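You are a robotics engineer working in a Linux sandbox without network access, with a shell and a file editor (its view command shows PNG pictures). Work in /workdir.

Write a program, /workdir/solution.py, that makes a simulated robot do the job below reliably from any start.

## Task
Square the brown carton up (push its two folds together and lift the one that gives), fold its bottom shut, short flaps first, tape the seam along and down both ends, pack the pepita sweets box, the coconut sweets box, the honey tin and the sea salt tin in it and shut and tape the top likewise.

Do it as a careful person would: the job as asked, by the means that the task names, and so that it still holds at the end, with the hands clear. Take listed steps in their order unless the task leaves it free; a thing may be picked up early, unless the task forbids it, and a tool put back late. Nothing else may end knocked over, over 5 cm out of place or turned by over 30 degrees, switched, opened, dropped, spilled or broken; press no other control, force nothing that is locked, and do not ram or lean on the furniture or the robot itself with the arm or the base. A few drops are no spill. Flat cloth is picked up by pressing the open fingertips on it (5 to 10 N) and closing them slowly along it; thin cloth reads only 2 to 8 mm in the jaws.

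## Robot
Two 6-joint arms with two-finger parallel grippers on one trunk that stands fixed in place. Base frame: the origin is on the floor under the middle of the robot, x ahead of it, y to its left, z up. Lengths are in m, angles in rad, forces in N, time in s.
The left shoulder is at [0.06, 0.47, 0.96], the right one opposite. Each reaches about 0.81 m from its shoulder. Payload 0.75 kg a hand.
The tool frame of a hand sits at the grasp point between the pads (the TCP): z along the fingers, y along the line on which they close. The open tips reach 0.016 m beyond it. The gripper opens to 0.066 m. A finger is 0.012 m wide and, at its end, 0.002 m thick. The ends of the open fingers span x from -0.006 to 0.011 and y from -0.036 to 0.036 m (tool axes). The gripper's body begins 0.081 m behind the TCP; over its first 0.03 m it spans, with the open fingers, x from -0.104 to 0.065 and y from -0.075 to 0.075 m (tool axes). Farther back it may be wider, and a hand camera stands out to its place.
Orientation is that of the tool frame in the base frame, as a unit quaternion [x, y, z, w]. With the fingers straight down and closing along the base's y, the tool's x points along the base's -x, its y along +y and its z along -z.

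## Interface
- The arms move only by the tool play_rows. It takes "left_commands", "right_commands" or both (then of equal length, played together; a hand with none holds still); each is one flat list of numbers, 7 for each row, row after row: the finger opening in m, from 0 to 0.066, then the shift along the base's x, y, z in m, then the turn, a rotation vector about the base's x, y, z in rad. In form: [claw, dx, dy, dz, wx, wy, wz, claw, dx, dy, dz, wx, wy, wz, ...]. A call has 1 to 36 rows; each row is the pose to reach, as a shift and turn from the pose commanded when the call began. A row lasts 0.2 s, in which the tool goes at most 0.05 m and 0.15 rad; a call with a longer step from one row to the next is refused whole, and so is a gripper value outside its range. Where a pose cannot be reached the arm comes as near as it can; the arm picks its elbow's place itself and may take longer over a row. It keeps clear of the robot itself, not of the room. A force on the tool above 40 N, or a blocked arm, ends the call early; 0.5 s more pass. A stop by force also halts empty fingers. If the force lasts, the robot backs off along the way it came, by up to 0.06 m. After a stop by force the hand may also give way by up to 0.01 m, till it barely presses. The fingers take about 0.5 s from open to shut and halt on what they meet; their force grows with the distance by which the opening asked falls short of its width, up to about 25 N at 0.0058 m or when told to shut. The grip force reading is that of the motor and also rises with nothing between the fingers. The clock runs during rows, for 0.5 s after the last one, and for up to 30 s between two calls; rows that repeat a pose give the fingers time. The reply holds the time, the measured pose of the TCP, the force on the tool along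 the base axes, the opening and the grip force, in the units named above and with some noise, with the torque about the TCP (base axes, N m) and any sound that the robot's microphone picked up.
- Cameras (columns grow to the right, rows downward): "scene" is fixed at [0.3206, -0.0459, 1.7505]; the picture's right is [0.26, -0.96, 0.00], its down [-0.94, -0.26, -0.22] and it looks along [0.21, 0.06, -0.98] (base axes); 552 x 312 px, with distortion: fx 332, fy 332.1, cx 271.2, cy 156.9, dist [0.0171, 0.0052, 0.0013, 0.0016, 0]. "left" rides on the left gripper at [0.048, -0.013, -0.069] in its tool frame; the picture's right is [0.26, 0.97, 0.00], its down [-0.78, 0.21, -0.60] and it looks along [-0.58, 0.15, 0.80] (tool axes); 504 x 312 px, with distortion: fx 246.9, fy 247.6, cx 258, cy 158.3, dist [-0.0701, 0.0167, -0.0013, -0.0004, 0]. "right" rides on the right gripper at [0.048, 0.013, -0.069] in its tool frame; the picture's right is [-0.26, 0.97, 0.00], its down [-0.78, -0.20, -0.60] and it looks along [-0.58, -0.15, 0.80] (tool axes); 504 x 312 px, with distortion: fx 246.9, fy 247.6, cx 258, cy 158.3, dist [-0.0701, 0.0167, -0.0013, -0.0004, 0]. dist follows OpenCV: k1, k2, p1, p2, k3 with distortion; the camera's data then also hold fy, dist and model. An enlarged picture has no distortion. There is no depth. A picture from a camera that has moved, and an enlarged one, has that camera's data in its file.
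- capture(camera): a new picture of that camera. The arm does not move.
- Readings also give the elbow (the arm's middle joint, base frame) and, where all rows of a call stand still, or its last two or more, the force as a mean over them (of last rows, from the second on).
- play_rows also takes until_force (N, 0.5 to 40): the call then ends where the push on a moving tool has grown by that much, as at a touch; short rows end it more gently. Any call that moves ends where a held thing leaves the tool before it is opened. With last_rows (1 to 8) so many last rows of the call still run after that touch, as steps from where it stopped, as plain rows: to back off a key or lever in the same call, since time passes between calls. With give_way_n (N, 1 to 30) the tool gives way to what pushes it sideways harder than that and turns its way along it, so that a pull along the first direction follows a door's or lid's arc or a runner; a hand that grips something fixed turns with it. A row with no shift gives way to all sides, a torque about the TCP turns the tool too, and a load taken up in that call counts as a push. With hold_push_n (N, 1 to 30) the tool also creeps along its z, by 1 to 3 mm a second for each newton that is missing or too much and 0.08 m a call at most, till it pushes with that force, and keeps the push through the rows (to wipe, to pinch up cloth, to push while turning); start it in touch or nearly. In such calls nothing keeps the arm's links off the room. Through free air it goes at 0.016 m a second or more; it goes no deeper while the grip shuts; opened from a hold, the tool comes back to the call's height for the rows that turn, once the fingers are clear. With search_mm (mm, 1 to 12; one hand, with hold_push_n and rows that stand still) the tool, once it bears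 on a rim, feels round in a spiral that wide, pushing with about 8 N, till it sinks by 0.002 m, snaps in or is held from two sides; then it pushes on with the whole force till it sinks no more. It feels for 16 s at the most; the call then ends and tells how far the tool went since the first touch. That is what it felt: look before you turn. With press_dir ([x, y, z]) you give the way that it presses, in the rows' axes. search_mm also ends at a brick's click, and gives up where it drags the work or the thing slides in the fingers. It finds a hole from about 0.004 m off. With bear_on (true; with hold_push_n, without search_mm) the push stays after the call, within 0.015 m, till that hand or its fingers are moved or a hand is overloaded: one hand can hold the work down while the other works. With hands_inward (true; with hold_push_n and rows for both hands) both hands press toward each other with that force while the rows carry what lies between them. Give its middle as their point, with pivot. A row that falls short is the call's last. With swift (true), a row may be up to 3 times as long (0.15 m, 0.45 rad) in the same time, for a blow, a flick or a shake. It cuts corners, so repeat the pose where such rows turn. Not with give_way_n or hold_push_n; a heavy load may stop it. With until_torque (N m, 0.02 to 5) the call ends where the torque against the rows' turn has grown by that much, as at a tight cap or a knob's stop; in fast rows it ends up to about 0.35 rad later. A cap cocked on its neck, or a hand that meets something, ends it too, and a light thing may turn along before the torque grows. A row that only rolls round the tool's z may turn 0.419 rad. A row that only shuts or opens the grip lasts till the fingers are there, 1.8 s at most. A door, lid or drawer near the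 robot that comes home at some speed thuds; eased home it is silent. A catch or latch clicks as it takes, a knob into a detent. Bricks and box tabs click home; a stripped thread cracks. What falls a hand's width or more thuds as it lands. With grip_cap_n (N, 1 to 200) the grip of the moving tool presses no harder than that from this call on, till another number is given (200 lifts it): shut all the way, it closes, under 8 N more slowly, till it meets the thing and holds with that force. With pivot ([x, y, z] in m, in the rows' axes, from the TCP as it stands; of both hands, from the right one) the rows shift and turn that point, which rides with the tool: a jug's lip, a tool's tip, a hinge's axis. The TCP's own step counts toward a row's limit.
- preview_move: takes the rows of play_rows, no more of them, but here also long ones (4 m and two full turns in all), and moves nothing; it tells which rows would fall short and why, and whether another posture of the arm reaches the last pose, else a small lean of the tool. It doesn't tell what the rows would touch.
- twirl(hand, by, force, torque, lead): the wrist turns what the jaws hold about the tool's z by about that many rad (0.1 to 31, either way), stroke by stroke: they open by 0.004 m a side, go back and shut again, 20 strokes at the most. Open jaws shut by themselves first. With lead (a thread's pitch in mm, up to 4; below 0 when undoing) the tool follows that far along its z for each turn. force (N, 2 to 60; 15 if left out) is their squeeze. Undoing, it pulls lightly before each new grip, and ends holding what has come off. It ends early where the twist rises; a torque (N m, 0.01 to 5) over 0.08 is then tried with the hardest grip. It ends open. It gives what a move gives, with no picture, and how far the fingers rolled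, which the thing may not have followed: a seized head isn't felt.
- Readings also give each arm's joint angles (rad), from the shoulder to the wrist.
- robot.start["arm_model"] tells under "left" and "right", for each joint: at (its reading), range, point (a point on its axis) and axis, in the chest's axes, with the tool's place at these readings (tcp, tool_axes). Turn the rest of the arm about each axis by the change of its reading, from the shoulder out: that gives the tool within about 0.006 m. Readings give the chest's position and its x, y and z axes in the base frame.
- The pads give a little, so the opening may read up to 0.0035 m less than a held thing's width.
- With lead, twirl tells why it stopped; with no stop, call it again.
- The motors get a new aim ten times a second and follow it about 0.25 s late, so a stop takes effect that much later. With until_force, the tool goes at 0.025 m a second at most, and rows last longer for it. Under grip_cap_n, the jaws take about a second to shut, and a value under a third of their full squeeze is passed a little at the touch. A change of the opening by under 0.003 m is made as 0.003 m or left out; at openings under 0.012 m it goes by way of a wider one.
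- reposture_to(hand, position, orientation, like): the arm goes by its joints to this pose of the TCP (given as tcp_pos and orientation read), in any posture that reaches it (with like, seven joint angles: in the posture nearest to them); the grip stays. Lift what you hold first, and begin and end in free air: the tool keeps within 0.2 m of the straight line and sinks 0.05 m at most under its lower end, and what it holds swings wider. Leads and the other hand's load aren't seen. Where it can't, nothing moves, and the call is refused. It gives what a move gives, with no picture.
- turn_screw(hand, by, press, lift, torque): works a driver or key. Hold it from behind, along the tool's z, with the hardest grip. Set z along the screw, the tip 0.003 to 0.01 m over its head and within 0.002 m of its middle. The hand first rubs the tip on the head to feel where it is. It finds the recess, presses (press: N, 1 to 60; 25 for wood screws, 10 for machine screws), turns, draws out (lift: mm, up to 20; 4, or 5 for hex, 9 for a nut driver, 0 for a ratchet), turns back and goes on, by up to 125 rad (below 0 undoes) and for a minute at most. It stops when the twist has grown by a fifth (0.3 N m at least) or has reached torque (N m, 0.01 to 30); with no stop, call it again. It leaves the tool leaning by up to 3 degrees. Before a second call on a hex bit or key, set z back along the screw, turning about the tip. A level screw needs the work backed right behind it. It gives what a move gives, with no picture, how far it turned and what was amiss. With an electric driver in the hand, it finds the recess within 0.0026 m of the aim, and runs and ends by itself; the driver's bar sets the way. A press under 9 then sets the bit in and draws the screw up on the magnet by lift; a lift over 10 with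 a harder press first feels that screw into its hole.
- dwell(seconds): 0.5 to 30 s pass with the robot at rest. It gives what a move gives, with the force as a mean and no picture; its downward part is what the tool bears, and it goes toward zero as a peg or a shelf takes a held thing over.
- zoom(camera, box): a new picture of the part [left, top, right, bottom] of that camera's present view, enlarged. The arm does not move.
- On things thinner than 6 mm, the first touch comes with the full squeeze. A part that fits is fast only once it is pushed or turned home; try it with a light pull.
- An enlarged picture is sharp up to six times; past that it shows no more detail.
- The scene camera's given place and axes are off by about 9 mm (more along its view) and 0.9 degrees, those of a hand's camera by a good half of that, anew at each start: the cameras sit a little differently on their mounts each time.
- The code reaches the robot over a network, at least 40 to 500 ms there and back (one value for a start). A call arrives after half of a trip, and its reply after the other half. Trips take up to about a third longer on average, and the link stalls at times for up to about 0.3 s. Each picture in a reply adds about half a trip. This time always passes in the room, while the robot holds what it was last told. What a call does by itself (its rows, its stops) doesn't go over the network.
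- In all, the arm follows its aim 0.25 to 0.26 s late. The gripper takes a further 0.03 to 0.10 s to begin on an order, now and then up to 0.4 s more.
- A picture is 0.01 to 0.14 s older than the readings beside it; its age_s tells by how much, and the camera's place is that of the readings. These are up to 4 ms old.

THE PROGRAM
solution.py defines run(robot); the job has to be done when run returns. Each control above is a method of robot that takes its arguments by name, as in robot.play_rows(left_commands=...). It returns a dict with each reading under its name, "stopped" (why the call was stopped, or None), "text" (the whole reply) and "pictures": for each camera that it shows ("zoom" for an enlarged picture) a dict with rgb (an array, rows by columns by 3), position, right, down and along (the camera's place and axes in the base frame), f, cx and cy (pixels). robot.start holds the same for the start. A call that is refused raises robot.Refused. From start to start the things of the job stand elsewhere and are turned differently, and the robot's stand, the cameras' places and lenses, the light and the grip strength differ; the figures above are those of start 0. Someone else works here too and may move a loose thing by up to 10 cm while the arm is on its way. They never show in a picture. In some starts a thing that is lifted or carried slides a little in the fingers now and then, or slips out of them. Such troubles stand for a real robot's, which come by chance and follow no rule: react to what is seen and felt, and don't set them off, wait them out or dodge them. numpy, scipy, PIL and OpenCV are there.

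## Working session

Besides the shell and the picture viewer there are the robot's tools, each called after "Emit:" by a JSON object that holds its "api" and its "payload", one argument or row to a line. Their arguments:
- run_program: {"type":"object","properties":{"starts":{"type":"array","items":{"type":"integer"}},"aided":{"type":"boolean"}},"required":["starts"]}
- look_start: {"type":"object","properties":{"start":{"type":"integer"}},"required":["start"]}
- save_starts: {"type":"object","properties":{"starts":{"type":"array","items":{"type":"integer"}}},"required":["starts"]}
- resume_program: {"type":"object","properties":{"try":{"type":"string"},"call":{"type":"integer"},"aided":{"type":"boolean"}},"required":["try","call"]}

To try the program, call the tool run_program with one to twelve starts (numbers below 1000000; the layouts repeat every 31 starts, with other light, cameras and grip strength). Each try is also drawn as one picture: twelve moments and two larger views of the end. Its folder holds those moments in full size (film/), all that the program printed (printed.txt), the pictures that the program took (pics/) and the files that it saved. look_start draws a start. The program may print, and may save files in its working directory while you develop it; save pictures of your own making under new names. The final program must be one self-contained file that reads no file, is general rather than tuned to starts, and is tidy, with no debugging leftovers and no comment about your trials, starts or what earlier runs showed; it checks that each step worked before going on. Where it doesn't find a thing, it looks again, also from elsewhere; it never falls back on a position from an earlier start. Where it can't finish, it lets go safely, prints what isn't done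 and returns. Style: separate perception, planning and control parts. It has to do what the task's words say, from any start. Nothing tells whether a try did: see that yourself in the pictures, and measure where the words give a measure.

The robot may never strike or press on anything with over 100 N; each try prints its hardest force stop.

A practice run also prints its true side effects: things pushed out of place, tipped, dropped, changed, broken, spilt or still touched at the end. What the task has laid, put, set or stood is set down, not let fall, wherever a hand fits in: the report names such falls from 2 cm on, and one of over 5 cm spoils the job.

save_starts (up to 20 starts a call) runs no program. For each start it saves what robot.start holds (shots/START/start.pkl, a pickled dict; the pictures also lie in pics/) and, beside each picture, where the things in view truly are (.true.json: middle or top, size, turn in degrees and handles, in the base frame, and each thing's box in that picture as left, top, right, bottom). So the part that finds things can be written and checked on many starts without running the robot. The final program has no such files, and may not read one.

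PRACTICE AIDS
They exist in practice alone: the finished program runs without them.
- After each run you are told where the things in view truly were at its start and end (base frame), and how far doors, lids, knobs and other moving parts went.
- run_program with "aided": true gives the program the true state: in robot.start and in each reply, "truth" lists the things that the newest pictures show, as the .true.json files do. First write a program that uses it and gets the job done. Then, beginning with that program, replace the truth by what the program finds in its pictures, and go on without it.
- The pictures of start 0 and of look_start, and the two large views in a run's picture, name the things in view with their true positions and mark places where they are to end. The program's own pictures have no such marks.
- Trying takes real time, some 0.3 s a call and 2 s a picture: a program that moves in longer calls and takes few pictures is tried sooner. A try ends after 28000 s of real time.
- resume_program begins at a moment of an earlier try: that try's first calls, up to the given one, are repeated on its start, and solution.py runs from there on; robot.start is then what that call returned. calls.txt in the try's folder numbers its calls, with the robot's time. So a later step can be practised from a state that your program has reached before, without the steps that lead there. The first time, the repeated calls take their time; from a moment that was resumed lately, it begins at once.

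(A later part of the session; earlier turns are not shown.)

```bash
cd /workdir && cat part/5_control.py part/6_lookout.py part/7_job.py tools/dev.py
```

```text
# ======================================================================================================
# Control
# ======================================================================================================

class Arm:
    """One arm's readings and what it was last told. Its orders allow for the joints' give and friction."""

    def __init__(self, side, readings):
        self.side = side
        self.nominal = self.kinematics = Kinematics(side)
        self.read(readings)
        self.opening = min(self.width, OPEN)
        self.carried, self.load = [], []
        self.lose_track()

    def read(self, readings):
        self.q = np.delete(vec(*readings[f'{self.side}_joint angles']), 2)
        self.force = vec(*readings[f'{self.side}_wrist_force'])
        self.width = readings[f'{self.side}_grip_width']

    def lose_track(self):
        """Take the measured pose for the commanded one, which is not known at the start or after a stop."""
        self.goal_q, self.order = self.q, self.tool_pose(self.q)
        self.push, self.strain, self.trim, self.heading = np.zeros(3), np.zeros(6), np.zeros(6), np.zeros(6)
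        self.on_track = False

    @property
    def pose(self):
        return self.kinematics.hand(self.q)

    @property
    def goal(self):
        return self.kinematics.hand(self.goal_q)

    def balls(self):
        return self.kinematics.balls(self.q, self.width, self.carried)

    def tool_pose(self, q):
        return self.nominal.hand(q) @ inverse(FINGERTIPS)

    def postures_along(self, path):
        both = self.kinematics.postures(path)
        q = both[np.abs(both[:, 0] - self.goal_q).sum(1).argmin()]
        if not ((q[1:] > JOINT_LOW) & (q[1:] < JOINT_HIGH) & (np.abs(np.diff(q, axis=0)) < 1)).all():
            raise Setback(f'the {self.side} hand cannot reach')
        return q[1:]

    def orders(self, postures, pushes):
        """The tool poses to command so that the arm goes through the postures, pushing with these forces."""
        links = self.kinematics.links(postures)
        weight = sum(self.kinematics.torques(links, link, point, -9.81 * mass * Z)
                     for link, mass, point in [*LINK_MASSES, *self.load])
        strains = self.kinematics.torques(links, 6, (0, 0, 0), pushes) * JOINT_GIVE
        told = []
        for q, sag, strain in zip(postures, weight * JOINT_GIVE, strains):
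            self.heading = np.clip(self.heading + (q + strain - self.goal_q - self.strain) / 0.003, -1, 1)
            self.trim = self.trim * math.exp(-np.abs(q - self.goal_q).max() / 0.3)
            self.goal_q, self.strain = q, strain
            told.append(q + strain - sag + self.heading * JOINT_DRAG + self.trim)
        self.push = pushes[-1]
        return self.tool_pose(np.array(told))


class Rig:
    """Moves the arms and takes the pictures."""

    def __init__(self, robot):
        self.robot = robot
        self.arms = {side: Arm(side, robot.start) for side in SIDES}
        self.calibration = Calibration()
        self.sounds = ''

    def adopt(self, calibration):
        self.calibration = calibration
        for side, arm in self.arms.items():
            arm.kinematics = calibration.arm(side)

    def call(self, control, sides, **arguments):
        try:
            reply = getattr(self.robot, control)(**arguments)
        except self.robot.Refused as refusal:
            trouble = f'refused: {refusal}'
        else:
            for arm in self.arms.values():
                arm.read(reply)
            self.sounds += str(reply.get('heard', ''))
            trouble = reply['stopped'] or next((key for key in reply if 'out of reach' in key), None)
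        if trouble:
            for side in sides:
                self.arms[side].lose_track()
            raise Setback(trouble)

    def play(self, orders, **options):
        """Command these tool poses, in rows no longer than the robot takes."""
        paths = filled_in([np.concatenate([[self.arms[side].order], poses]) for side, poses in orders.items()],
                          0.049, 8.4)
        for first in range(1, len(paths[0]), 36):
            commands = {}
            for side, path in zip(orders, paths):
                arm, poses = self.arms[side], path[first:first + 36]
                rows = np.c_[np.full(len(poses), arm.opening), place_of(poses - arm.order),
                             turn_of(poses @ inverse(arm.order))]
                commands[f'{side}_commands'], arm.order = rows.ravel().tolist(), poses[-1]
            self.call('play_rows', orders, **commands, **options)

    def follow(self, paths, speed=0.1, pushes=None, openings=None, **options):
        """Lead one hand, or both in step, through poses. A push builds up along the way and stays till the next move."""
        ways = [np.concatenate([[self.arms[side].goal], np.reshape(path, (-1, 4, 4))]) for side, path in paths.items()]
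        postures = {side: self.arms[side].postures_along(path)
                    for side, path in zip(paths, filled_in(ways, 0.2 * speed, min(7.0, 2 + 50 * speed)))}
        orders = {}
        for side, q in postures.items():
            arm = self.arms[side]
            arm.opening = (openings or {}).get(side, arm.opening)
            orders[side] = arm.orders(q, np.linspace(arm.push, (pushes or {}).get(side, 0 * Z), len(q) + 1)[1:])
        self.play(orders, **options)

    def move(self, side, path, speed=0.1, push=0 * Z):
        self.follow({side: path}, speed, {side: push})

    def grip(self, side, opening, force=200):
        arm = self.arms[side]
        self.follow({side: [arm.goal] * 3}, pushes={side: arm.push}, openings={side: opening}, grip_cap_n=force)

    def settle(self, *sides, tolerance=0.0012):
        """Trim the orders till the hands, which must touch nothing, stand at their goals."""
        for _ in range(3):
            arms = [arm for arm in map(self.arms.get, sides) if length(place_of(arm.goal - arm.pose)) > tolerance]
            for arm in arms:
                arm.trim = arm.trim + 0.8 * np.clip(arm.goal_q - arm.q, -0.03, 0.03)
                arm.heading = np.clip(arm.heading + (arm.goal_q - arm.q) / 0.004, -1, 1)
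            if arms:
                self.follow({arm.side: arm.goal for arm in arms})

    def swing(self, side, q):
        """Go to a posture by the joints, which also makes the commanded pose known."""
        arm = self.arms[side]
        arm.order, arm.on_track = arm.orders(q[None], np.zeros((1, 3)))[0], True
        self.call('reposture_to', [side], hand=side, position=place_of(arm.order).tolist(),
                  orientation=Rotation.from_matrix(arm.order[:3, :3]).as_quat().tolist(),
                  like=np.insert(q, 2, 0).tolist())

    def travel(self, side, route):
        """Go along a route of postures: in rows where the wrist is bent, by the joints where it is straight."""
        arm, way = self.arms[side], []
        for start, end in zip(route, route[1:]):
            hands = arm.kinematics.hand(np.linspace(start, end, 11))
            rows = max(length(np.diff(place_of(hands), axis=0)).max() / 0.0045, np.abs(end - start).max() / 0.25,
                       length(turn_of(hands[1:] @ inverse(hands[:-1]))).max() / 0.0135)
            way.extend(np.linspace(start, end, 2 + int(rows * (1.5 if arm.carried else 1)))[1:])
        bends = np.abs(np.r_[route[0][4], np.array(way)[:, 4]])
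        straight = np.minimum(bends[1:], bends[:-1]) < STRAIGHT_WRIST - 0.01
        for by_joints, stretch in itertools.groupby(zip(straight, way), lambda pair: pair[0]):
            q = np.array([posture for _, posture in stretch])
            if by_joints:
                self.swing(side, q[-1])
            else:
                self.play({side: arm.orders(q, np.zeros((len(q), 3)))})
        if not arm.on_track:
            self.swing(side, route[-1])

    def wait(self, seconds):
        self.call('dwell', [], seconds=seconds)

    def view(self, camera, box=None):
        """A new picture, enlarged from the box if one is given."""
        if box is None:
            picture = self.robot.capture(camera=camera)['pictures'][camera]
        else:
            picture = self.robot.zoom(camera=camera, box=[int(round(edge)) for edge in box])['pictures']['zoom']
        view = View(picture, camera, self.arms[camera].q if camera in SIDES else None)
        view.pose = self.calibration.camera_poses([view])[0]
        view.balls = tuple(map(np.concatenate, zip(*(arm.kinematics.balls(arm.q, arm.width)
                                                     for arm in self.arms.values()))))
        return view


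class Lookout:
    """Takes pictures with the fixed camera and with the free hands, and keeps track of where things are."""

    def __init__(self, rig, planner):
        self.rig, self.planner = rig, planner
        self.overview = View(rig.robot.start['pictures']['scene'], 'scene')
        self.table_z = self.table_front = None
        self.poses, self.shapes = {}, {}

    def go(self, side, q):
        self.rig.travel(side, self.planner.route(side, q))

    def note(self, name, shape, pose):
        self.poses[name], self.shapes[name] = pose, placed(shape, pose)
        self.planner.put_shape(name, self.shapes[name])

    def forget(self, name):
        self.shapes.pop(name, None)
        self.planner.forget(name)

    def hand_view(self, side, q):
        self.go(side, q)
        self.rig.follow({side: self.rig.arms[side].goal}, openings={side: OPEN})
        return self.rig.view(side)

    def scene_view(self, target, radius):
        pixels = self.overview.pixels(target + radius * np.vstack([np.eye(3), -np.eye(3)]) @ self.overview.pose[:3, :3].T)
        half = self.overview.size / 2 * np.clip((np.ptp(pixels, axis=0) / self.overview.size).max(), 1 / 6, 1)
        middle = np.clip(pixels.mean(0), half, self.overview.size - half)
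        return self.rig.view('scene', np.r_[middle - half, middle + half])

    def views_of(self, target, radius, hands, elsewhere=False, steepness=0.5):
        """Pictures of a place from these hands, which keep out of the fixed camera's way, and from that."""
        views = []
        for side in hands:
            arm = self.rig.arms[side]
            q, eyes = self.planner.viewpoints(side, target, 0.16 + radius, 0.34 + radius)
            if len(q):
                centres, radii = arm.kinematics.balls(q, OPEN)
                aside = (length(np.cross(centres - target, unit(self.overview.eye - target))) - radii).min(1)
                way = np.abs(q - arm.q).max(1)
                cost = (np.abs(way - 1.2 * elsewhere) + 30 * np.maximum(radius - aside, 0)
                        + 20 * np.maximum(steepness - unit(eyes - target)[:, 2], 0))
                views.append(self.hand_view(side, q[cost.argmin()]))
        return views + [self.scene_view(target, radius)]

    def screened(self, views, *looked_for):
        for view in views:
            view.screens = [part for name, shape in self.shapes.items() if name not in looked_for for part in shape]
            view.screens.append(PLATFORM)
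        return views

    def survey(self):
        """Calibrate the arms and cameras, then find the table and all that is on it."""
        self.planner.put('table', [(0.18, -1, 0), (1.4, 1, 0.85)])
        self.planner.put('leaflet', [(0.58, -1, 0), (1.4, 1, 1.04)])
        for side in SIDES:
            self.go(side, RESTING)
        size = self.overview.size
        views = [self.rig.view('scene', np.r_[size * corner, size * corner + size / 2])
                 for corner in itertools.product((0, 0.5), repeat=2)]
        views.append(self.scene_view(vec(0.75, -0.2, 0.85), 0.2))
        for stops in (6, 4, 4):
            for side, target in zip(SIDES, (vec(0.55, 0.05, 0.75), vec(0.55, -0.35, 0.75))):
                tour = self.planner.tour(side, [target, vec(0.68, -0.2, 0.8)], stops)
                views += [self.hand_view(side, q) for q in tour]
                self.go(side, RESTING)
            calibration, marks, doubt = calibrated(views)
            if doubt < 0.002:
                break
        else:
            raise Setback('the pictures do not fit together')
        self.rig.adopt(calibration)
        for view, pose in zip(views, calibration.camera_poses(views)):
            view.balls = moved(pose @ inverse(view.pose), view.balls[0]), view.balls[1]
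            view.pose = pose
        self.take_stock(self.screened(views), marks)

    def take_stock(self, views, marks):
        front, right, left = table_extent(views, NOMINAL_TABLE_Z)
        middle = vec(front + 0.2, (left + right) / 2, NOMINAL_TABLE_Z)
        pose, _ = located(FLAT_CARTON, views, middle + 0.17 * Y, 0.18, range(-45, 46, 6), 0.015, 0.01)
        self.note('carton', FLAT_CARTON, pose)
        self.table_z = middle[2] = pose[2, 3]
        self.table_front, right, left = table_extent(views, self.table_z)
        self.planner.put('table', [(self.table_front, right, 0), (1.4, left, self.table_z)])
        self.planner.put('leaflet', *leaflet_extent(marks, middle))
        pose, _ = located(TAPE_GUN, views, middle + [0, -0.3, GUN_HALF_THICK], 0.25, range(-50, 51, 10), 0.012)
        self.note('tape gun', TAPE_GUN, pose)
        for name, solid in GOODS.items():
            pose, _ = located([(solid, np.eye(4))], views, middle + [0, 0.33, BOARD_HEIGHT], 0.27, yaws_of(name))
            self.note(name, [(solid, np.eye(4))], pose)
        among = np.mean([place_of(self.poses[name]) for name in GOODS], 0) - BOARD_HEIGHT * Z
        self.note('board', BOARD, located(BOARD, self.screened(views), among, 0.05, range(0, 180, 6))[0])

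    def find(self, name, shape, hands, yaws, radius, height_doubt=1e-4):
        """Look for an upright thing around its last known place, and again from elsewhere if need be."""
        last, views = self.poses[name], []
        middle = np.mean([moved(pose, solid.corners).mean(0) for solid, pose in placed(shape, last)], 0)
        for look in range(3):
            views = self.screened(views[:-1] + self.views_of(middle, radius + 0.04 * look, hands, look > 0), name)
            pose, match = located(shape, views, place_of(last), 0.12 + 0.08 * look, yaws, height_doubt=height_doubt)
            if match > 0.45:
                self.note(name, shape, pose)
                return pose
        raise Setback(f'the {name} is not to be seen')

    def find_carton(self, expected, hands=SIDES, radius=0.12):
        """Look for the opened carton, which is expected to be as given but may stand elsewhere."""
        views = []
        for look in range(3):
            views = views[:-1] + self.views_of(place_of(expected.pose), 0.17 + 0.03 * look, hands, look > 0)
            carton, match = measured_carton(expected, self.screened(views, 'carton'), radius, self.table_front)
            if match > 0.3:
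                self.note('carton', carton.shape, carton.pose)
                return carton
        raise Setback('the carton is not as it should be')


# ======================================================================================================
# The job
# ======================================================================================================

class Job:
    def __init__(self, robot):
        self.rig = Rig(robot)
        self.planner = Planner(self.rig.arms)
        self.lookout = Lookout(self.rig, self.planner)
        self.left, self.right = self.rig.arms.values()
        self.carton = self.gun_grip = None
        self.done = 0

    def ease(self, side, path, opening=0.03, touching=('carton',)):
        return self.planner.rated(side, path, opening, touching)[0]

    def approach(self, side, path, opening, touching=('carton',)):
        """Bring a hand to the start of a path, in a posture from which it can follow all of it."""
        ease, q = self.planner.rated(side, path, opening, touching)
        if ease < -0.3:
            raise Setback(f'the {side} hand has no room or reach')
        self.rig.arms[side].opening = opening
        self.lookout.go(side, q)

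    def grasp(self, side, path, opening, touching, width, force=200, clear=0.06):
        """Close a hand on a thing of about this width at the start of the path along which it is to go."""
        self.approach(side, joined(backed(path[0], clear), path), opening, touching)
        self.rig.move(side, backed(path[0], 0.6 * clear))
        self.rig.settle(side)
        self.rig.move(side, path[0], 0.06)
        self.rig.grip(side, 0, force)
        if abs(self.rig.arms[side].width + 0.002 - width) > 0.005:
            raise Setback(f'the {side} hand has missed the {touching[0]}')


def run(robot):
    Job(robot).run()


# ---------------------------------------------------------------- development only
import base64, io, pickle, sys, time, traceback, zlib
np.set_printoptions(precision=3, suppress=True, linewidth=200)
DEV = dict(n=0, log=[], truth={}, marks={}, t=0)


class _P(pickle.Pickler):
    def persistent_id(self, o):
        if isinstance(o, Spy): return 'robot'
        if isinstance(o, type) and globals().get(o.__name__) is o and o.__module__ == Rig.__module__: return o.__name__
        if isinstance(o, np.ndarray) and o.size > 100000: return 'none'


class _U(pickle.Unpickler):
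    def persistent_load(self, k): return DEV['robot'] if k == 'robot' else None if k == 'none' else globals()[k]


def freeze(o):
    b = io.BytesIO(); _P(b).dump(o); return zlib.compress(b.getvalue())


def thaw(b): return _U(io.BytesIO(zlib.decompress(b))).load()


def where():
    return '>'.join('%s:%d' % (f.name, f.lineno) if f.lineno > JOB_LINE else f.name for f in traceback.extract_stack() if f.filename == Rig.play.__code__.co_filename and f.lineno < DEV_LINE and f.name not in ('run', 'call', 'play', 'follow', '<listcomp>'))


class Spy:
    def __init__(s, robot):
        s.r, s.start, s.Refused = robot, robot.start, robot.Refused
        s.note('start', {}, robot.start)

    def note(s, name, kw, r):
        for t in r.get('truth', []): DEV['truth'][t['name'].replace('brown carton ', '')] = t
        e = {k: v for k, v in r.items() if k not in ('pictures', 'text', 'arm_model')}
        DEV['t'] = r.get('t', DEV['t'])
        e.update(n=DEV['n'], name=name, where=where())
        if 'job' in DEV: e['arms'] = {k: (a.goal, a.pose, a.push, a.opening) for k, a in DEV['job'].rig.arms.items() if 'left_tcp_pos' not in r or a.read(r) is None}
        DEV['log'].append(e)

    def __getattr__(s, name):
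        def f(**kw):
            DEV['n'] += 1
            try: r = getattr(s.r, name)(**kw)
            except s.Refused as e:
                print(DEV['n'], 'REFUSED', name, str(e)[:200], where()); raise
            s.note(name, kw, r)
            return r
        return f


def mark(tag):
    DEV['marks'][DEV['n']] = freeze((DEV['job'], DEV['truth'])); DEV['log'][-1].setdefault('tags', []).append(tag)


def angles(T):
    return ' '.join(''.join(w[0] for w in n.replace('brown carton ', '').replace('back', 'K').split()).upper() + '=%d' % round(t['now']) for n, t in sorted(T.items()) if 'now' in t and abs(t['now']) > 1 and 'back wall' not in n and 'right wall' not in n)


def state(tag=''):
    T = {t['name']: t for t in DEV['log'][-1].get('truth', [])}; j = DEV['job']
    print(DEV['n'], tag, angles(T), *[(a.force.round(0).astype(int), (place_of(a.pose - a.goal) * 1e3).round().astype(int))[k] for a in (j.left, j.right) for k in (0, 1)])


_view = Rig.view
def _logged_view(self, *a):
    v = _view(self, *a); DEV['log'][-1]['view'] = v; return v
Rig.view = _logged_view
_init = Setback.__init__
def _told(self, *a):
    _init(self, *a); print(DEV['n'], 'SETBACK', str(self)[:160], where())
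Setback.__init__ = _told


def run(robot):
    DEV['n'] = RESUME[0] if RESUME else 0
    robot = DEV['robot'] = Spy(robot)
    if RESUME and RESUME[1]:
        job, DEV['truth'] = thaw(base64.b64decode(RESUME[1]))
    else:
        if 'scene' not in robot.start['pictures']:
            robot.start = {**robot.start, 'pictures': robot.capture(camera='scene')['pictures']}
        job = Job(robot)
    DEV['job'] = job
    try:
        main(job) if 'main' in globals() else job.run()
    except Exception:
        print(''.join(traceback.format_exc().splitlines(True)[-7:]))
    finally:
        mark('end')
        for e in DEV['log']:
            if 'view' in e: e['view']._colours = {}
        open('log.bin', 'wb').write(freeze((DEV['log'], DEV['marks'])))
        print('calls', DEV['n'], 't', DEV['t'])
```

```bash
cd /workdir && cat part/2_shapes.py; cat tools/mk tools/dry tools/mock.py tools/lib.py tools/world.py
```

```text
# ======================================================================================================
# Perception: the things' shapes, and finding them in pictures
# ======================================================================================================

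class Solid:
    """A convex prism of one colour. A shape is a list of solids, each with its pose."""

    def __init__(self, outline, low, high, colour=None):
        self.colour = colour
        ring = np.c_[outline, np.zeros(len(outline))]
        ahead = np.roll(ring, -1, 0)
        sides = unit(np.cross(ahead - ring, Z))
        self.normals = np.vstack([sides, Z, -Z])
        self.reaches = np.r_[(sides * ring).sum(1), high, -low]
        self.corners = np.vstack([ring + low * Z, ring + high * Z])
        edges = [(a + z * Z, b + z * Z, side, cap) for z, cap in ((low, -Z), (high, Z))
                 for a, b, side in zip(ring, ahead, sides)]
        edges += zip(ring + low * Z, ring + high * Z, sides, np.roll(sides, 1, 0))
        spacing = length(np.ptp(self.corners, axis=0)) / 50 + 0.004
        self.edges = np.array([(a + (b - a) * part, unit(b - a), one, other) for a, b, one, other in edges
                               for part in np.linspace(0, 1, int(length(b - a) / spacing) + 3)[1:-1]])
        middle = ring.mean(0)
        rim = np.vstack([ring, (ring + ahead) / 2])[::max(1, len(ring) // 4)] - middle
        self.top = np.vstack([middle + rim * part + high * Z for part in (0.45, 0.85)])

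    def entry(self, pose, eye, points):
        """At what part of its length each ray from the eye to a point enters the solid; infinite if never."""
        start, rays = moved(inverse(pose), [eye])[0], (points - eye) @ inverse(pose)[:3, :3].T
        rates = rays @ self.normals.T + 1e-12
        parts = (self.reaches - self.normals @ start) / rates
        enter, leave = np.where(rates < 0, parts, 0).max(1), np.where(rates > 0, parts, np.inf).min(1)
        return np.where(enter < leave, enter, np.inf)


def block(half_x, half_y, low, high, colour=None):
    return Solid([(half_x, half_y), (-half_x, half_y), (-half_x, -half_y), (half_x, -half_y)], low, high, colour)


def cylinder(radius, low, high, colour):
    angles = np.radians(np.arange(0, 360, 15))
    return Solid(1.004 * radius * np.c_[np.cos(angles), np.sin(angles)], low, high, colour)


def placed(shape, pose):
    return [(solid, pose @ own) for solid, own in shape]


def upright(x, y, z, yaw):
    return shift(x, y, z) @ about_z(yaw)


def spotted(shape, poses, views):
    """For each of many poses, how well the tops of the shape's solids have their colours there."""
    votes, counts = np.zeros(len(poses)), np.zeros(len(poses))
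    for solid, own in shape:
        cells, cell = np.unique(np.round(moved(poses @ own, solid.top) / 0.004).astype(int) @ [1, 1024, 1024 ** 2],
                                return_inverse=True)
        points = (((cells[:, None] + 512 * 1025) // [1, 1024, 1024 ** 2]) % 1024 - [512, 512, 0]) * 0.004
        seen = np.array([view.sees(points) for view in views])
        pixels = [np.clip(np.round(view.pixels(points)), 0, view.size - 1).astype(int).T for view in views]
        match = np.array([view.colour(solid.colour)[v, u] for view, (u, v) in zip(views, pixels)])
        votes += (seen * match).sum(0)[cell].reshape(len(poses), -1).mean(1)
        counts += seen.sum(0)[cell].reshape(len(poses), -1).mean(1)
    return votes / (counts + 0.25 * len(shape))


STEPS = np.linspace(-1, 1, 61)


def edge_evidence(shape, view, reach):
    """Look across each visible edge of the shape, as far as `reach`, for a step in the picture.

    Gives the edge points' numbers, the directions looked along and how edge-like the picture is at STEPS.
    """
    owner = np.concatenate([[i] * len(solid.edges) for i, (solid, _) in enumerate(shape)])
    points = np.vstack([moved(pose, solid.edges[:, 0]) for solid, pose in shape])
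    tangent, one, other = np.vstack([solid.edges[:, 1:] @ pose[:3, :3].T for solid, pose in shape]).swapaxes(0, 1)
    rays = unit(points - view.eye)
    fronts = ((one * rays).sum(1) < 0).astype(int) + ((other * rays).sum(1) < 0)
    across = unit(np.cross(tangent, rays))
    across *= np.sign((across * (one + other)).sum(1))[:, None]
    entries = np.array([solid.entry(pose, view.eye, points + 0.0008 * across) for solid, pose in shape])
    entries[owner, np.arange(len(owner))] = np.inf
    used = np.flatnonzero(((fronts == 1) | (fronts == 2) & ((one * other).sum(1) < 0.5)) & (entries.min(0) > 0.997)
                          & view.sees(points) & (np.abs((tangent * rays).sum(1)) < 0.95))
    if not len(used):
        return used, np.zeros((0, 3)), np.zeros((0, len(STEPS)))
    colours = np.array([solid.colour for solid, _ in shape])
    backed = (np.isfinite(entries) & (colours[:, None] == colours[owner])).any(0) | (fronts == 2)
    line = points[used, None] + across[used, None] * reach * STEPS[:, None]
    pixels = view.pixels(line)
    out = unit(pixels[:, -1:] - pixels[:, :1])
    rises = sum(sampled(view.smooth, pixels + out + k * out[..., ::-1] * [1, -1]) ** 0.5
                - sampled(view.smooth, pixels - out + k * out[..., ::-1] * [1, -1]) ** 0.5 for k in (-2, 0, 2))
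    contrast = (length(rises) / 3) ** 2
    inside, outside = np.zeros((2,) + contrast.shape)
    for colour in set(colours[owner[used]]):
        rows = colours[owner[used]] == colour
        inside[rows], outside[rows] = (sampled(view.colour(colour), (pixels + k * out)[rows]) for k in (-2.5, 2.5))
    likely = np.where(backed[used, None], 0.5 * np.maximum(inside, outside), (0.05 + inside) * (1 - 0.8 * outside))
    likely *= view.sees(line[:, ::10].reshape(-1, 3)).reshape(len(used), -1)[:, (np.arange(len(STEPS)) + 5) // 10]
    peak = cv2.dilate(contrast, np.ones((1, 1 + 2 * round(0.045 / reach))))
    return used, across[used], likely * contrast / (peak + 0.035 ** 2)


def fitted(model, guess, spread, views, reaches=(0.024, 0.012, 0.006)):
    """Adjust the numbers of model(numbers), a shape, till its edges lie on those in the pictures.

    Gives the numbers, their doubts, and for each solid the sum of its edges' evidence and their count.
    """
    def edge_points(values):
        return np.vstack([moved(pose, solid.edges[:, 0]) for solid, pose in model(values)])

    guess, spread = vec(*guess), vec(*spread)
    scaled = np.zeros(len(guess))
    for reach in reaches:
        numbers = guess + scaled * spread
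        shape, points = model(numbers), edge_points(numbers)
        rates = np.stack([edge_points(numbers + step) - points for step in np.diag(spread) * 1e-3], -1) * 1e3
        used, across, evidence = map(np.concatenate, zip(*(edge_evidence(shape, view, reach) for view in views)))
        rates = np.einsum('ni,nik->nk', across, rates[used]) / reach
        change = np.zeros(len(guess))
        for width in np.geomspace(0.45, 0.17, 10):
            now = rates @ change
            near = evidence * np.exp(-0.5 * ((STEPS - now[:, None]) / width) ** 2)
            mass = near.sum(1)
            weights = mass / (mass + 0.02 / reach) / (4 * width) ** 2
            firmness = (rates.T * weights) @ rates + np.eye(len(guess))
            change = np.linalg.solve(firmness, rates.T @ (weights * (near @ STEPS) / (mass + 1e-9)) - scaled)
        scaled = scaled + change
    owner = np.concatenate([[i] * len(solid.edges) for i, (solid, _) in enumerate(shape)])[used]
    support = np.c_[np.bincount(owner, near.max(1, initial=0), len(shape)), np.bincount(owner, None, len(shape))]
    return guess + scaled * spread, spread * np.sqrt(np.diag(np.linalg.inv(firmness))), support


def located(shape, views, around, radius, yaws, step=0.01, height_doubt=1e-4):
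    """Search for an upright thing near a point. Gives its pose and how well it matches, from 0 to 1."""
    offsets = np.arange(-round(radius / step), round(radius / step) + 1) * step
    tries = np.array(list(itertools.product(offsets, offsets, [0], yaws))) + np.r_[around, 0]
    votes = spotted(shape, upright(*tries.T), views)
    found, enough = [], 0.75 * votes.max()
    while not found or len(found) < 4 and votes.max() > enough:
        start = tries[votes.argmax()]
        votes[length((tries - start) / [0.03, 0.03, 1, 35]) < 1] = 0
        numbers, _, support = fitted(lambda values: placed(shape, upright(*values)), start,
                                     (0.015, 0.015, height_doubt, 12 if len(yaws) > 1 else 0.01), views)
        edges = support[:, 0].sum() / (support[:, 1].sum() + 10)
        found.append((upright(*numbers), math.sqrt(edges * spotted(shape, upright(*numbers)[None], views)[0])))
    return max(found, key=lambda pose_and_match: pose_and_match[1])


# The carton's frame lies at its middle: x along the seam, y across it, z toward the end that is worked on.
HALF_LONG, HALF_WIDE, HALF_HIGH, CARD, FLAP = 0.102, 0.072, 0.0505, 0.0035, 0.07
FAR, LEFT, NEAR, RIGHT = range(4)
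HINGES = [about_z(90 * i) @ (shift(HALF_WIDE, 0, HALF_HIGH) if i % 2 else shift(HALF_LONG, 0, HALF_HIGH - CARD))
          for i in range(4)]
WALLS = [block(CARD / 2, HALF_WIDE - 0.001, 2 * (CARD - HALF_HIGH), 0, 'card'),
         block(CARD / 2, HALF_LONG - 0.001, -2 * HALF_HIGH, 0, 'card')]
FLAPS = [block(CARD / 2, half - 0.0045, 0, FLAP, 'card') for half in (HALF_WIDE, HALF_LONG)]


class Carton(NamedTuple):
    """The opened carton: its pose, how far the flaps of its two ends are folded in, and how far it is off square."""

    pose: np.ndarray
    upper: tuple = (0, 0, 0, 0)
    lower: tuple = (0, 0, 0, 0)
    skew: float = 0.0

    @property
    def shear(self):
        shear = np.eye(4)
        shear[:2, 1] = math.sin(math.radians(self.skew)), math.cos(math.radians(self.skew))
        return shear

    @property
    def shape(self):
        ends = (np.eye(4), self.upper), (about_x(180), self.lower)
        flaps = [(FLAPS[i % 2], end @ HINGES[i] @ about_y(-angles[i])) for end, angles in ends for i in range(4)]
        return placed(flaps + [(WALLS[i % 2], HINGES[i]) for i in range(4)], self.shear)


def spun(pose, dx, dy, yaw):
    """The pose shifted level and turned about the upright through its own origin."""
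    return at(place_of(pose)) @ upright(dx, dy, 0, yaw) @ at(-place_of(pose)) @ pose


def measured_carton(expected, views, radius, table_front):
    """Fit the carton's place, turn, skew and upper flaps. Gives it and how well it matches, from 0 to 1."""
    def carton(values):
        return Carton(spun(expected.pose, *values[:3]), tuple(values[4:]), expected.lower, values[3])

    def model(values):
        return placed(carton(values).shape, carton(values).pose)

    offsets = np.linspace(-radius, radius, 17)
    tries = np.array(list(itertools.product(offsets, offsets, np.linspace(-400, 400, 9) * radius)))
    tries = tries[expected.pose[0, 3] + tries[:, 0] > table_front]
    votes = spotted(expected.shape, spun(expected.pose, *tries.T), views)
    found = []
    for start in (np.zeros(3), tries[votes.argmax()]):
        values = np.r_[start, expected.skew, expected.upper]
        for reaches in ((0.035, 0.024), (0.024, 0.012, 0.006)):
            values, _, support = fitted(model, np.r_[values[:4], expected.upper], (0.02, 0.02, 10, 3) + (8,) * 4,
                                        views, reaches)
        found.append((carton(values), support[:, 0].sum() / (support[:, 1].sum() + 20)))
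    return max(found, key=lambda carton_and_match: carton_and_match[1])


# The flat carton's frame lies on the table under its left fold, with x along the fold.
FLAT_WIDTH = 0.34
FLAT_CARTON = [(block(HALF_HIGH + FLAP, FLAT_WIDTH / 2, 0, 0.0075, 'card'),
                about_x(-0.9) @ shift(y=-FLAT_WIDTH / 2))]

# The tape gun's frame lies in its middle plane, with x along the handle and z along the roller.
GUN_HALF_THICK, ROLLER_RADIUS = 0.029, 0.012
ROLLER = shift(0.1415, -0.0505)
TAPE_GUN = [(cylinder(0.036, 0.02, 0.026, 'red'), shift(0.038, 0.0095)),
            (block(0.0645, 0.0115, -0.0115, 0.0115, 'red'), shift(-0.0875, -0.018)),
            (cylinder(ROLLER_RADIUS, -0.026, 0.026, 'black'), ROLLER),
            (cylinder(0.053, -0.024, 0.024, 'tape'), shift(0.038, 0.0095))]

BOARD_HEIGHT = 0.008
BOARD = [(block(0.105, 0.1, 0, BOARD_HEIGHT, 'card'), np.eye(4))]
GOODS = {'pepita sweets box': block(0.0425, 0.024, 0, 0.03, 'lime'),
         'coconut sweets box': block(0.0375, 0.025, 0, 0.04, 'pink'),
         'honey tin': cylinder(0.027, 0, 0.042, 'yellow'),
         'sea salt tin': cylinder(0.027, 0, 0.042, 'blue')}


def yaws_of(name):
    return [0] if name.endswith('tin') else range(0, 180, 15)


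NOMINAL_TABLE_Z = 0.73
PLATFORM = block(0.29, 0.7, 0.81, 0.833), shift(-0.11)


def table_extent(views, height):
    """The x of the table's front edge and the y of its right and left edges."""
    xs, ys = np.arange(0.15, 0.9, 0.005), np.arange(-1.05, 0.75, 0.01)
    points = np.stack(np.broadcast_arrays(xs[:, None], ys, height), -1)
    seen = [view.sees(points.reshape(-1, 3)).reshape(len(xs), -1)
            & (sampled(view.smooth, view.pixels(points)).min(2) < 0.9) for view in views]
    votes = sum(mask * sampled(view.colour('table'), view.pixels(points)) for view, mask in zip(views, seen))
    top = cv2.morphologyEx((votes > 0.5 * sum(seen)).astype(np.uint8), cv2.MORPH_OPEN, np.ones((5, 3)))
    _, labels, stats, _ = cv2.connectedComponentsWithStats(top)
    if len(stats) < 2:
        raise Setback('the table is not to be seen')
    top = labels == 1 + stats[1:, cv2.CC_STAT_AREA].argmax()
    across = ys[top.sum(0) > 0.25 * top.sum(0).max()]
    return xs[top.sum(1) > 0.25 * top.sum(1).max()][0], across[0], across[-1]


def leaflet_extent(marks, table_point):
    """A box round the leaflet that leans back behind the work: its corners and its pose."""
    offsets = marks - table_point
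    marks = marks[(offsets > (0.1, -0.45, 0.06)).all(1) & (offsets < (0.5, 0.45, 0.35)).all(1)]
    if len(marks) < 20:
        return [(0.17, -0.3, 0), (0.5, 0.3, 0.3)], at(table_point)
    terms, weights = np.c_[np.ones(len(marks)), marks[:, 2] - table_point[2]], np.ones(len(marks))
    for _ in range(6):
        foot, lean = np.linalg.lstsq(terms * weights[:, None], marks[:, 0] * weights, rcond=None)[0]
        weights = 1 / (1 + ((terms @ (foot, lean) - marks[:, 0]) / 0.015) ** 2)
    right, left = np.percentile(marks[weights > 0.3, 1], (2, 98))
    pose = shift(foot, 0, table_point[2]) @ about_y(math.degrees(math.atan(lean)))
    return [(-0.005, right - 0.04, 0), (0.2, left + 0.04, 0.33)], pose


#!/usr/bin/env python3
"""mk final | mk [exp.py] [run[/start]:call]  -> solution.py"""
import sys, base64, py_compile
exec(open('/workdir/tools/lib.py').read()); os.chdir('/workdir')
src = ''.join(open(f).read() for f in sorted(glob.glob('part/*.py')))
if 'final' not in sys.argv:
    res = None
    for a in sys.argv[1:]:
        if ':' in a:
            r, n = a.split(':'); r = tuple(map(int, r.split('/')))
            res = int(n), base64.b64encode(load(*r)[1][int(n)]) if r[0] > 46 else None
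    src += 'RESUME = %r\nJOB_LINE, DEV_LINE = %d, %d\n' % (res, src[:src.index('class Job')].count('\n'), src.count('\n'))
    src += ''.join(open(f).read() for f in ['tools/dev.py'] + [a for a in sys.argv[1:] if a.endswith('.py')])
open('solution.py', 'w').write(src); py_compile.compile('solution.py', doraise=True)
#!/usr/bin/env python3
"""dry START... -- run solution.py on a kinematic mock; perception returns what is expected"""
import sys, os, signal, glob, json, pickle
signal.alarm(560)
G = dict(__name__='sol', glob=glob, json=json, os=os); exec(compile(open('/workdir/solution.py').read(), 'solution.py', 'exec'), G)
exec(open('/workdir/tools/world.py').read().split('\n', 1)[1], G); exec(open('/workdir/tools/mock.py').read(), G)
os.makedirs('/tmp/dry', exist_ok=True); os.chdir('/tmp/dry')
for st in sys.argv[1:]:
    print('--', st, end=' '); G['DEV'].update(log=[], marks={}); G['DEV'].pop('job', 0); G['run'](G['Mock'](int(st)))
class Mock:
    class Refused(Exception): pass
    def __init__(s, st):
        s.st = st; s.start = pickle.load(open('/workdir/shots/%d/start.pkl' % st, 'rb')); s.r = dict(s.start, stopped=None, heard='rip snap'); s.t = 0
        s.r['truth'] = json.load(open('/workdir/shots/3/pics/000_scene.true.json'))['things']; s.held = {k: 0 for k in SIDES}
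    def out(s):
        for k, a in DEV['job'].rig.arms.items():
            s.r[k + '_joint angles'] = np.insert(a.goal_q, 2, 0)
            if a.opening > s.held[k]: s.held[k] = 0
            s.r[k + '_grip_width'] = max(a.opening, s.held[k])
        return dict(s.r, t=round(s.t))
    def play_rows(s, **kw):
        for k in SIDES:
            if k + '_commands' in kw:
                rows = np.reshape(kw[k + '_commands'], (-1, 7)); assert np.isfinite(rows).all() and 0 <= rows[0, 0] <= OPEN
                f = sys._getframe()
                while f and f.f_code.co_name != 'grasp': f = f.f_back
                if f and rows[0, 0] == 0: s.held[k] = f.f_locals['width'] - .002
        s.t += .7 + .2 * len(rows); return s.out()
    def reposture_to(s, **kw): s.t += 2.5; return s.out()
    def dwell(s, seconds): s.t += seconds; return s.out()
    def capture(s, camera): s.t += 1; return dict(pictures=s.start['pictures'])
    def zoom(s, camera, box): s.t += 1; return dict(pictures=dict(zoom=s.start['pictures'][camera]))
def calibrated(views): return Calibration(), None, 0
Lookout.take_stock = lambda self, *a: furnish(self, self.rig.robot.r.st)
def located(shape, views, around, *a, **k): return sys._getframe(1).f_locals['last'], 1
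def measured_carton(expected, *a): return expected, 1
import glob, json, pickle, os, sys, time
for _f in sorted(glob.glob('/workdir/part/*.py')):
    exec(compile(open(_f).read(), _f, 'exec'))
np.set_printoptions(precision=4, suppress=True, linewidth=200)
def rundir(n, st=None): return glob.glob('/workdir/runs/%03d_%s' % (n, '*' if st is None else 'start%d' % st))[0]
def save(path, ims, cols=3):
    h, w = max(i.shape[0] for i in ims), max(i.shape[1] for i in ims)
    ims = [np.pad(i, [(0, h - i.shape[0]), (0, w - i.shape[1]), (0, 0)]) for i in ims]
    ims += [ims[0] * 0] * (-len(ims) % cols)
    cv2.imwrite(path, np.vstack([np.hstack(ims[i:i + cols]) for i in range(0, len(ims), cols)])[:, :, ::-1])
def overlay(view, shape, im=None, k=1):
    im = cv2.resize(view.rgb, None, fx=k, fy=k, interpolation=cv2.INTER_CUBIC) if im is None else im
    used, _, ev = edge_evidence(shape, view, 0.006)
    P = np.vstack([moved(p, s.edges[:, 0]) for s, p in shape])[used]
    for (u, v), e in zip((view.pixels(P) + 0.5) * k - 0.5, ev[:, 25:36].max(1, initial=0)):
        cv2.circle(im, (int(u * 16), int(v * 16)), 12, (0, 255, 255) if e > 0.25 else (255, 0, 255), -1, cv2.LINE_AA, 4)
    return im
import io, zlib
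class _U(pickle.Unpickler):
    def persistent_load(self, k): return globals().get(k)
def thaw(b): return _U(io.BytesIO(zlib.decompress(b))).load()
def load(n, st=None): return thaw(open(rundir(n, st) + '/log.bin', 'rb').read())
def views(n, st=None, lo=0, hi=9999):
    """{call: View}"""
    out = {}; es = [e for e in load(n, st)[0] if 'view' in e]
    fs = sorted(glob.glob(rundir(n, st) + '/pics/*.png'), key=lambda f: int(os.path.basename(f).split('_')[0]))[-len(es):]
    for e, f in zip(es, fs):
        if lo <= e['n'] <= hi:
            v = out[e['n']] = e['view']; v.rgb = cv2.imread(f)[:, :, ::-1].copy(); v.smooth = cv2.GaussianBlur(v.rgb.astype(np.float32) / 255, (0, 0), 0.7); v.entry = e
    return out
exec(open('/workdir/tools/lib.py').read())
def layout(st):
    """true-ish layout of a saved start"""
    f='/workdir/shots/%d/layout.pkl'%st
    if os.path.exists(f): return pickle.load(open(f,'rb'))
    S=pickle.load(open('/workdir/shots/%d/start.pkl'%st,'rb')); T={}
    for c in ('left','right','scene'):
        T.update({t['name']:t for t in json.load(open('/workdir/shots/%d/pics/000_%s.true.json'%(st,c)))['things']})
    v=View(S['pictures']['scene'],'scene'); v.balls=tuple(map(np.concatenate,zip(*[Arm(s,S).balls() for s in SIDES]))); v.screens=[PLATFORM]
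    P={n:upright(*T[n]['centre'][:2],.738,T[n]['yaw']) for n in GOODS}
    t=T.get('brown carton')
    P['carton']=upright(*t['centre'][:2],.73,t['yaw']+90)@shift(y=.1) if t else located(FLAT_CARTON,[v],vec(.56,-.06,.73),.08,range(-30,31,5))[0]
    c=place_of(P['carton']@shift(y=-.1)); t=T.get('red tape gun')
    P['tape gun']=upright(*t['centre'],t['yaw']) if t else located(TAPE_GUN,[v],c+[.04,-.38,.029],.08,range(-8,13,4))[0]
    P['board']=upright(*np.mean([place_of(P[n]) for n in GOODS],0)[:2],.73,T['honey tin']['yaw'])
    front={2:.33,19:.235,18:.21,4:.21,5:.33,13:.27}.get(st) or table_extent([v],.73)[0]
    pickle.dump((P,front),open(f,'wb')); return P,front
def furnish(lookout,st):
    P,front=layout(st); pl=lookout.planner; y=(P['carton']@shift(y=-.1))[1,3]
    lookout.table_z,lookout.table_front=.73,front
    pl.put('table',[(front,y-.65,0),(1.4,y+.55,.73)]); pl.put('leaflet',[(-.005,y-.25,0),(.2,y+.25,.33)],shift(front+.41,0,.73)@about_y(29))
    for n,p in P.items(): lookout.note(n,{'carton':FLAT_CARTON,'tape gun':TAPE_GUN,'board':BOARD}.get(n) or [(GOODS[n],np.eye(4))],p)
def world(st):
    class R: start=pickle.load(open('/workdir/shots/%d/start.pkl'%st,'rb'))
    rig=Rig(R); lo=Lookout(rig,Planner(rig.arms)); furnish(lo,st); return lo
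def why(pl,s,path,opening=.02,touching=('carton',),carried=()):
    """digit = ease; r reach, s singular, 4/6 -> f/t, c collision, e elbow"""
    e=pl.rated(s,path,opening,touching,carried)[0]
    if e>0: return str(min(9,int(e*10)))
    path=joined(path); out=[]
    for q in pl.arms[s].kinematics.postures(filled_in([joined(path[0],path)],.02,6)[0]):
        if not np.isfinite(q).all() or q[:,2].min()<.38: return '.'
        sl=np.r_[np.minimum(q-JOINT_LOW,JOINT_HIGH-q).min(0)-.03-(abs(np.diff(q,axis=0)).max(0)>3),abs(q[:,4]).min()-STRAIGHT_WRIST,pl.clearance(s,q,opening,touching,carried=carried).min()]
        out.append((sl.min(),'wSefbtsc'[sl.argmin()]))
    return max(out)[1]
```

```bash
cd /workdir && cat exp/e4.py exp/e11.py exp/e12.py | cut -c1-220; ls exp runs | tr '\n' ' '
```

```text
def frame(rig):
    t = rig.truth['brown carton']
    c = np.array(t['centre']); c[2] = 0.73
    return c, rz(math.radians(t['yaw'] + 90))

def main(rig):
    sc = rig.mem['sc']
    for s in SIDES: rig.repose(s, rig.arm[s].p + Z * 0.01, DOWN)
    c, C = frame(rig)
    RL = C @ tool(vec(0.0, -0.64, -0.77), x=-X)
    RR = C @ tool(vec(0.0, 0.6, -0.8), x=-X)
    pl = c + C @ vec(-0.03, 0.12, 0.025); pr = c + C @ vec(-0.03, -0.258, 0.025)
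    rig.both((pl + Z * 0.1, RL, 0.0), (pr + Z * 0.1, RR, 0.0))
    rig.both((pl,), (pr,)); rig.show()
    pl = rig.touch('left', -Z); pr0 = rig.touch('right', -Z); rig.show()
    rig.go('left', pl + Z * 0.002); rig.settle('left', tol=0.0007)
    for h in (0.007, 0.005):
        pr = pr0 + Z * h
        rig.go('right', pr); rig.settle('right', tol=0.0007); rig.show()
        for i in range(9):
            rig.go('right', rig.R.gp + C @ Y * 0.008 + Z * (pr[2] - rig.R.p[2]) * 0.5)
            if rig.R.f[1] < -27 or (rig.R.p - pr)[1] > 0.04: break
        print(h, rig.L.f, rig.L.p, rig.R.f, rig.R.p, end=' '); rig.state()
        rig.zoom('right', [200, 70, 320, 144]); rig.zoom('left', [200, 70, 320, 144])
        rig.go('right', rig.R.gp + Z * 0.025, step=0.004, hold=5); print(rig.R.f, rig.R.p, end=' '); rig.state()
        rig.zoom('right', [200, 70, 320, 144])
        if rig.truth['left wall']['now'] > 3: break
        rig.go('right', rig.R.gp - Z * 0.025, step=0.01)
        rig.go('right', pr)
    zoom_at(rig, sc, c, 0.7); rig.state()

def main(rig):
    sc = rig.mem['sc']
    c, C = frame(rig)
    pl, RL, pr = rig.L.gp.copy(), rig.L.gR, rig.R.gp.copy()
    def at(a, press=0):
        t = math.radians(a)
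        rig.both((pl + C @ vec(0, math.cos(t) - 1, math.sin(t)) * 0.2, rotv(C[:, 0] * -min(t, 0.3)) @ RL), (pr + C @ vec(0, -0.012, 0),), step=0.012)
        print(rig.L.f, rig.R.f, end=' '); rig.state(a)
    for a in (10, 20, 30, 40, 50): at(a)
    zoom_at(rig, sc, c, 0.7)
    rig.call('dwell', seconds=3); print(rig.L.f, rig.R.f)
    for a in (40, 30, 20, 10, 0): at(a)
    for i in range(3):
        rig.go('right', rig.R.gp - rig.R.gR[:, 2] * 0.015, step=0.008); print(rig.R.f, end=' '); rig.state()
    rig.go('left', rig.L.gp - rig.L.gR[:, 2] * 0.03, step=0.008); rig.state()
    rig.call('dwell', seconds=5); rig.state()
    zoom_at(rig, sc, c, 0.7)

def main(rig):
    sc = rig.mem['sc']
    c, C = centre(rig)
    rig.both((rig.L.gp + vec(-0.03, 0.08, 0.15),), (rig.R.gp + vec(-0.1, -0.03, 0.03),))
    g, RG = vec(-0.095, -0.102, 0.01), aimed(0, 18)
    def hand(a, back=0.0, claw=0.0):
        t = math.radians(a)
        m = vec(c[0] - 0.04 * a / 90, c[1] - 0.02 * a / 90, 0.73 + 0.121 * math.sin(t) + 0.0735 * math.cos(t))
        return tipgoal(m + C @ ry(t) @ (g - RG[:, 2] * back), C @ ry(t) @ RG, claw)
    p, R, _ = hand(0, 0.06)
    rig.repose('right', p + Z * 0.03, R, branch('right', [hand(a) for a in range(0, 91, 5)], rig.R.q)); rig.go('right', *hand(0, 0.05, 0.04)); rig.settle('right'); rig.go('right', *hand(0, 0, 0.04), step=0.012)
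    rig.go('right', claw=0.0, hold=2); rig.show('', ['right']); rig.state()
    for k in range(6):
        rig.play({'right': [(0.0,) + hand(a)[:2] for a in np.linspace(k, k + 1, 5)[1:] * 15]}); print(rig.R.f, end=''); rig.state()
    zoom_at(rig, sc, c, 0.7); rig.state()
    rig.go('right', claw=0.03, hold=2); rig.go('right', rig.R.gp + Z * 0.04, C @ DOWN); rig.state()
    c, C = centre(rig)
    def flaps(a, r=0.05, pitch=50):
        t = math.radians(a)
        y, z = 0.102 - r * math.sin(t) + 0.004 * math.cos(t), 0.047 + r * math.cos(t) + 0.004 * math.sin(t)
        return tipgoal(c + C @ vec(0, y, z), C @ aimed(-90, pitch), 0.0), tipgoal(c + C @ vec(0, -y, z), C @ aimed(90, pitch), 0.0)
    l, r = flaps(-30, pitch=40)
    rig.both((l[0] + Z * 0.05,) + l[1:], (r[0] + Z * 0.05,) + r[1:])
    rig.both(l, r); rig.settle(*SIDES)
    for a in (15, 45, 75, 45, 15):
        rig.both(*flaps(a, pitch=45), step=0.008); print(a, rig.L.f, rig.R.f, end=''); rig.state()
    zoom_at(rig, sc, c, 0.7); rig.state()
exp: e1.py e10.py e11.py e12.py e13.py e14.py e15.py e16.py e17.py e18.py e19.py e2.py e20.py e21.py e22.py e23.py e3.py e4.py e5.py e6.py e7.py e8.py e9.py f1.py f2.py g.py  runs: 002_start4 003_start8 004_start15 005_start15 006_start15 007_start15 008_start17 009_start17 010_start15 011_start3 012_start3 012_start9 013_start3 014_start3 015_start3 016_start3 017_start3 018_start3 019_start3 020_start3 021_start3 022_start3 023_start3 024_start3 025_start3 026_start3 027_start3 028_start3 029_start3 030_start3 031_start3 032_start3 033_start3 034_start3 035_start3 036_start3 037_start3 038_start3 039_start3 040_start3 041_start3 042_start3 043_start3 044_start3 045_start3 046_start12 046_start2 046_start3 046_start9 047_start3 048_start3 
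```

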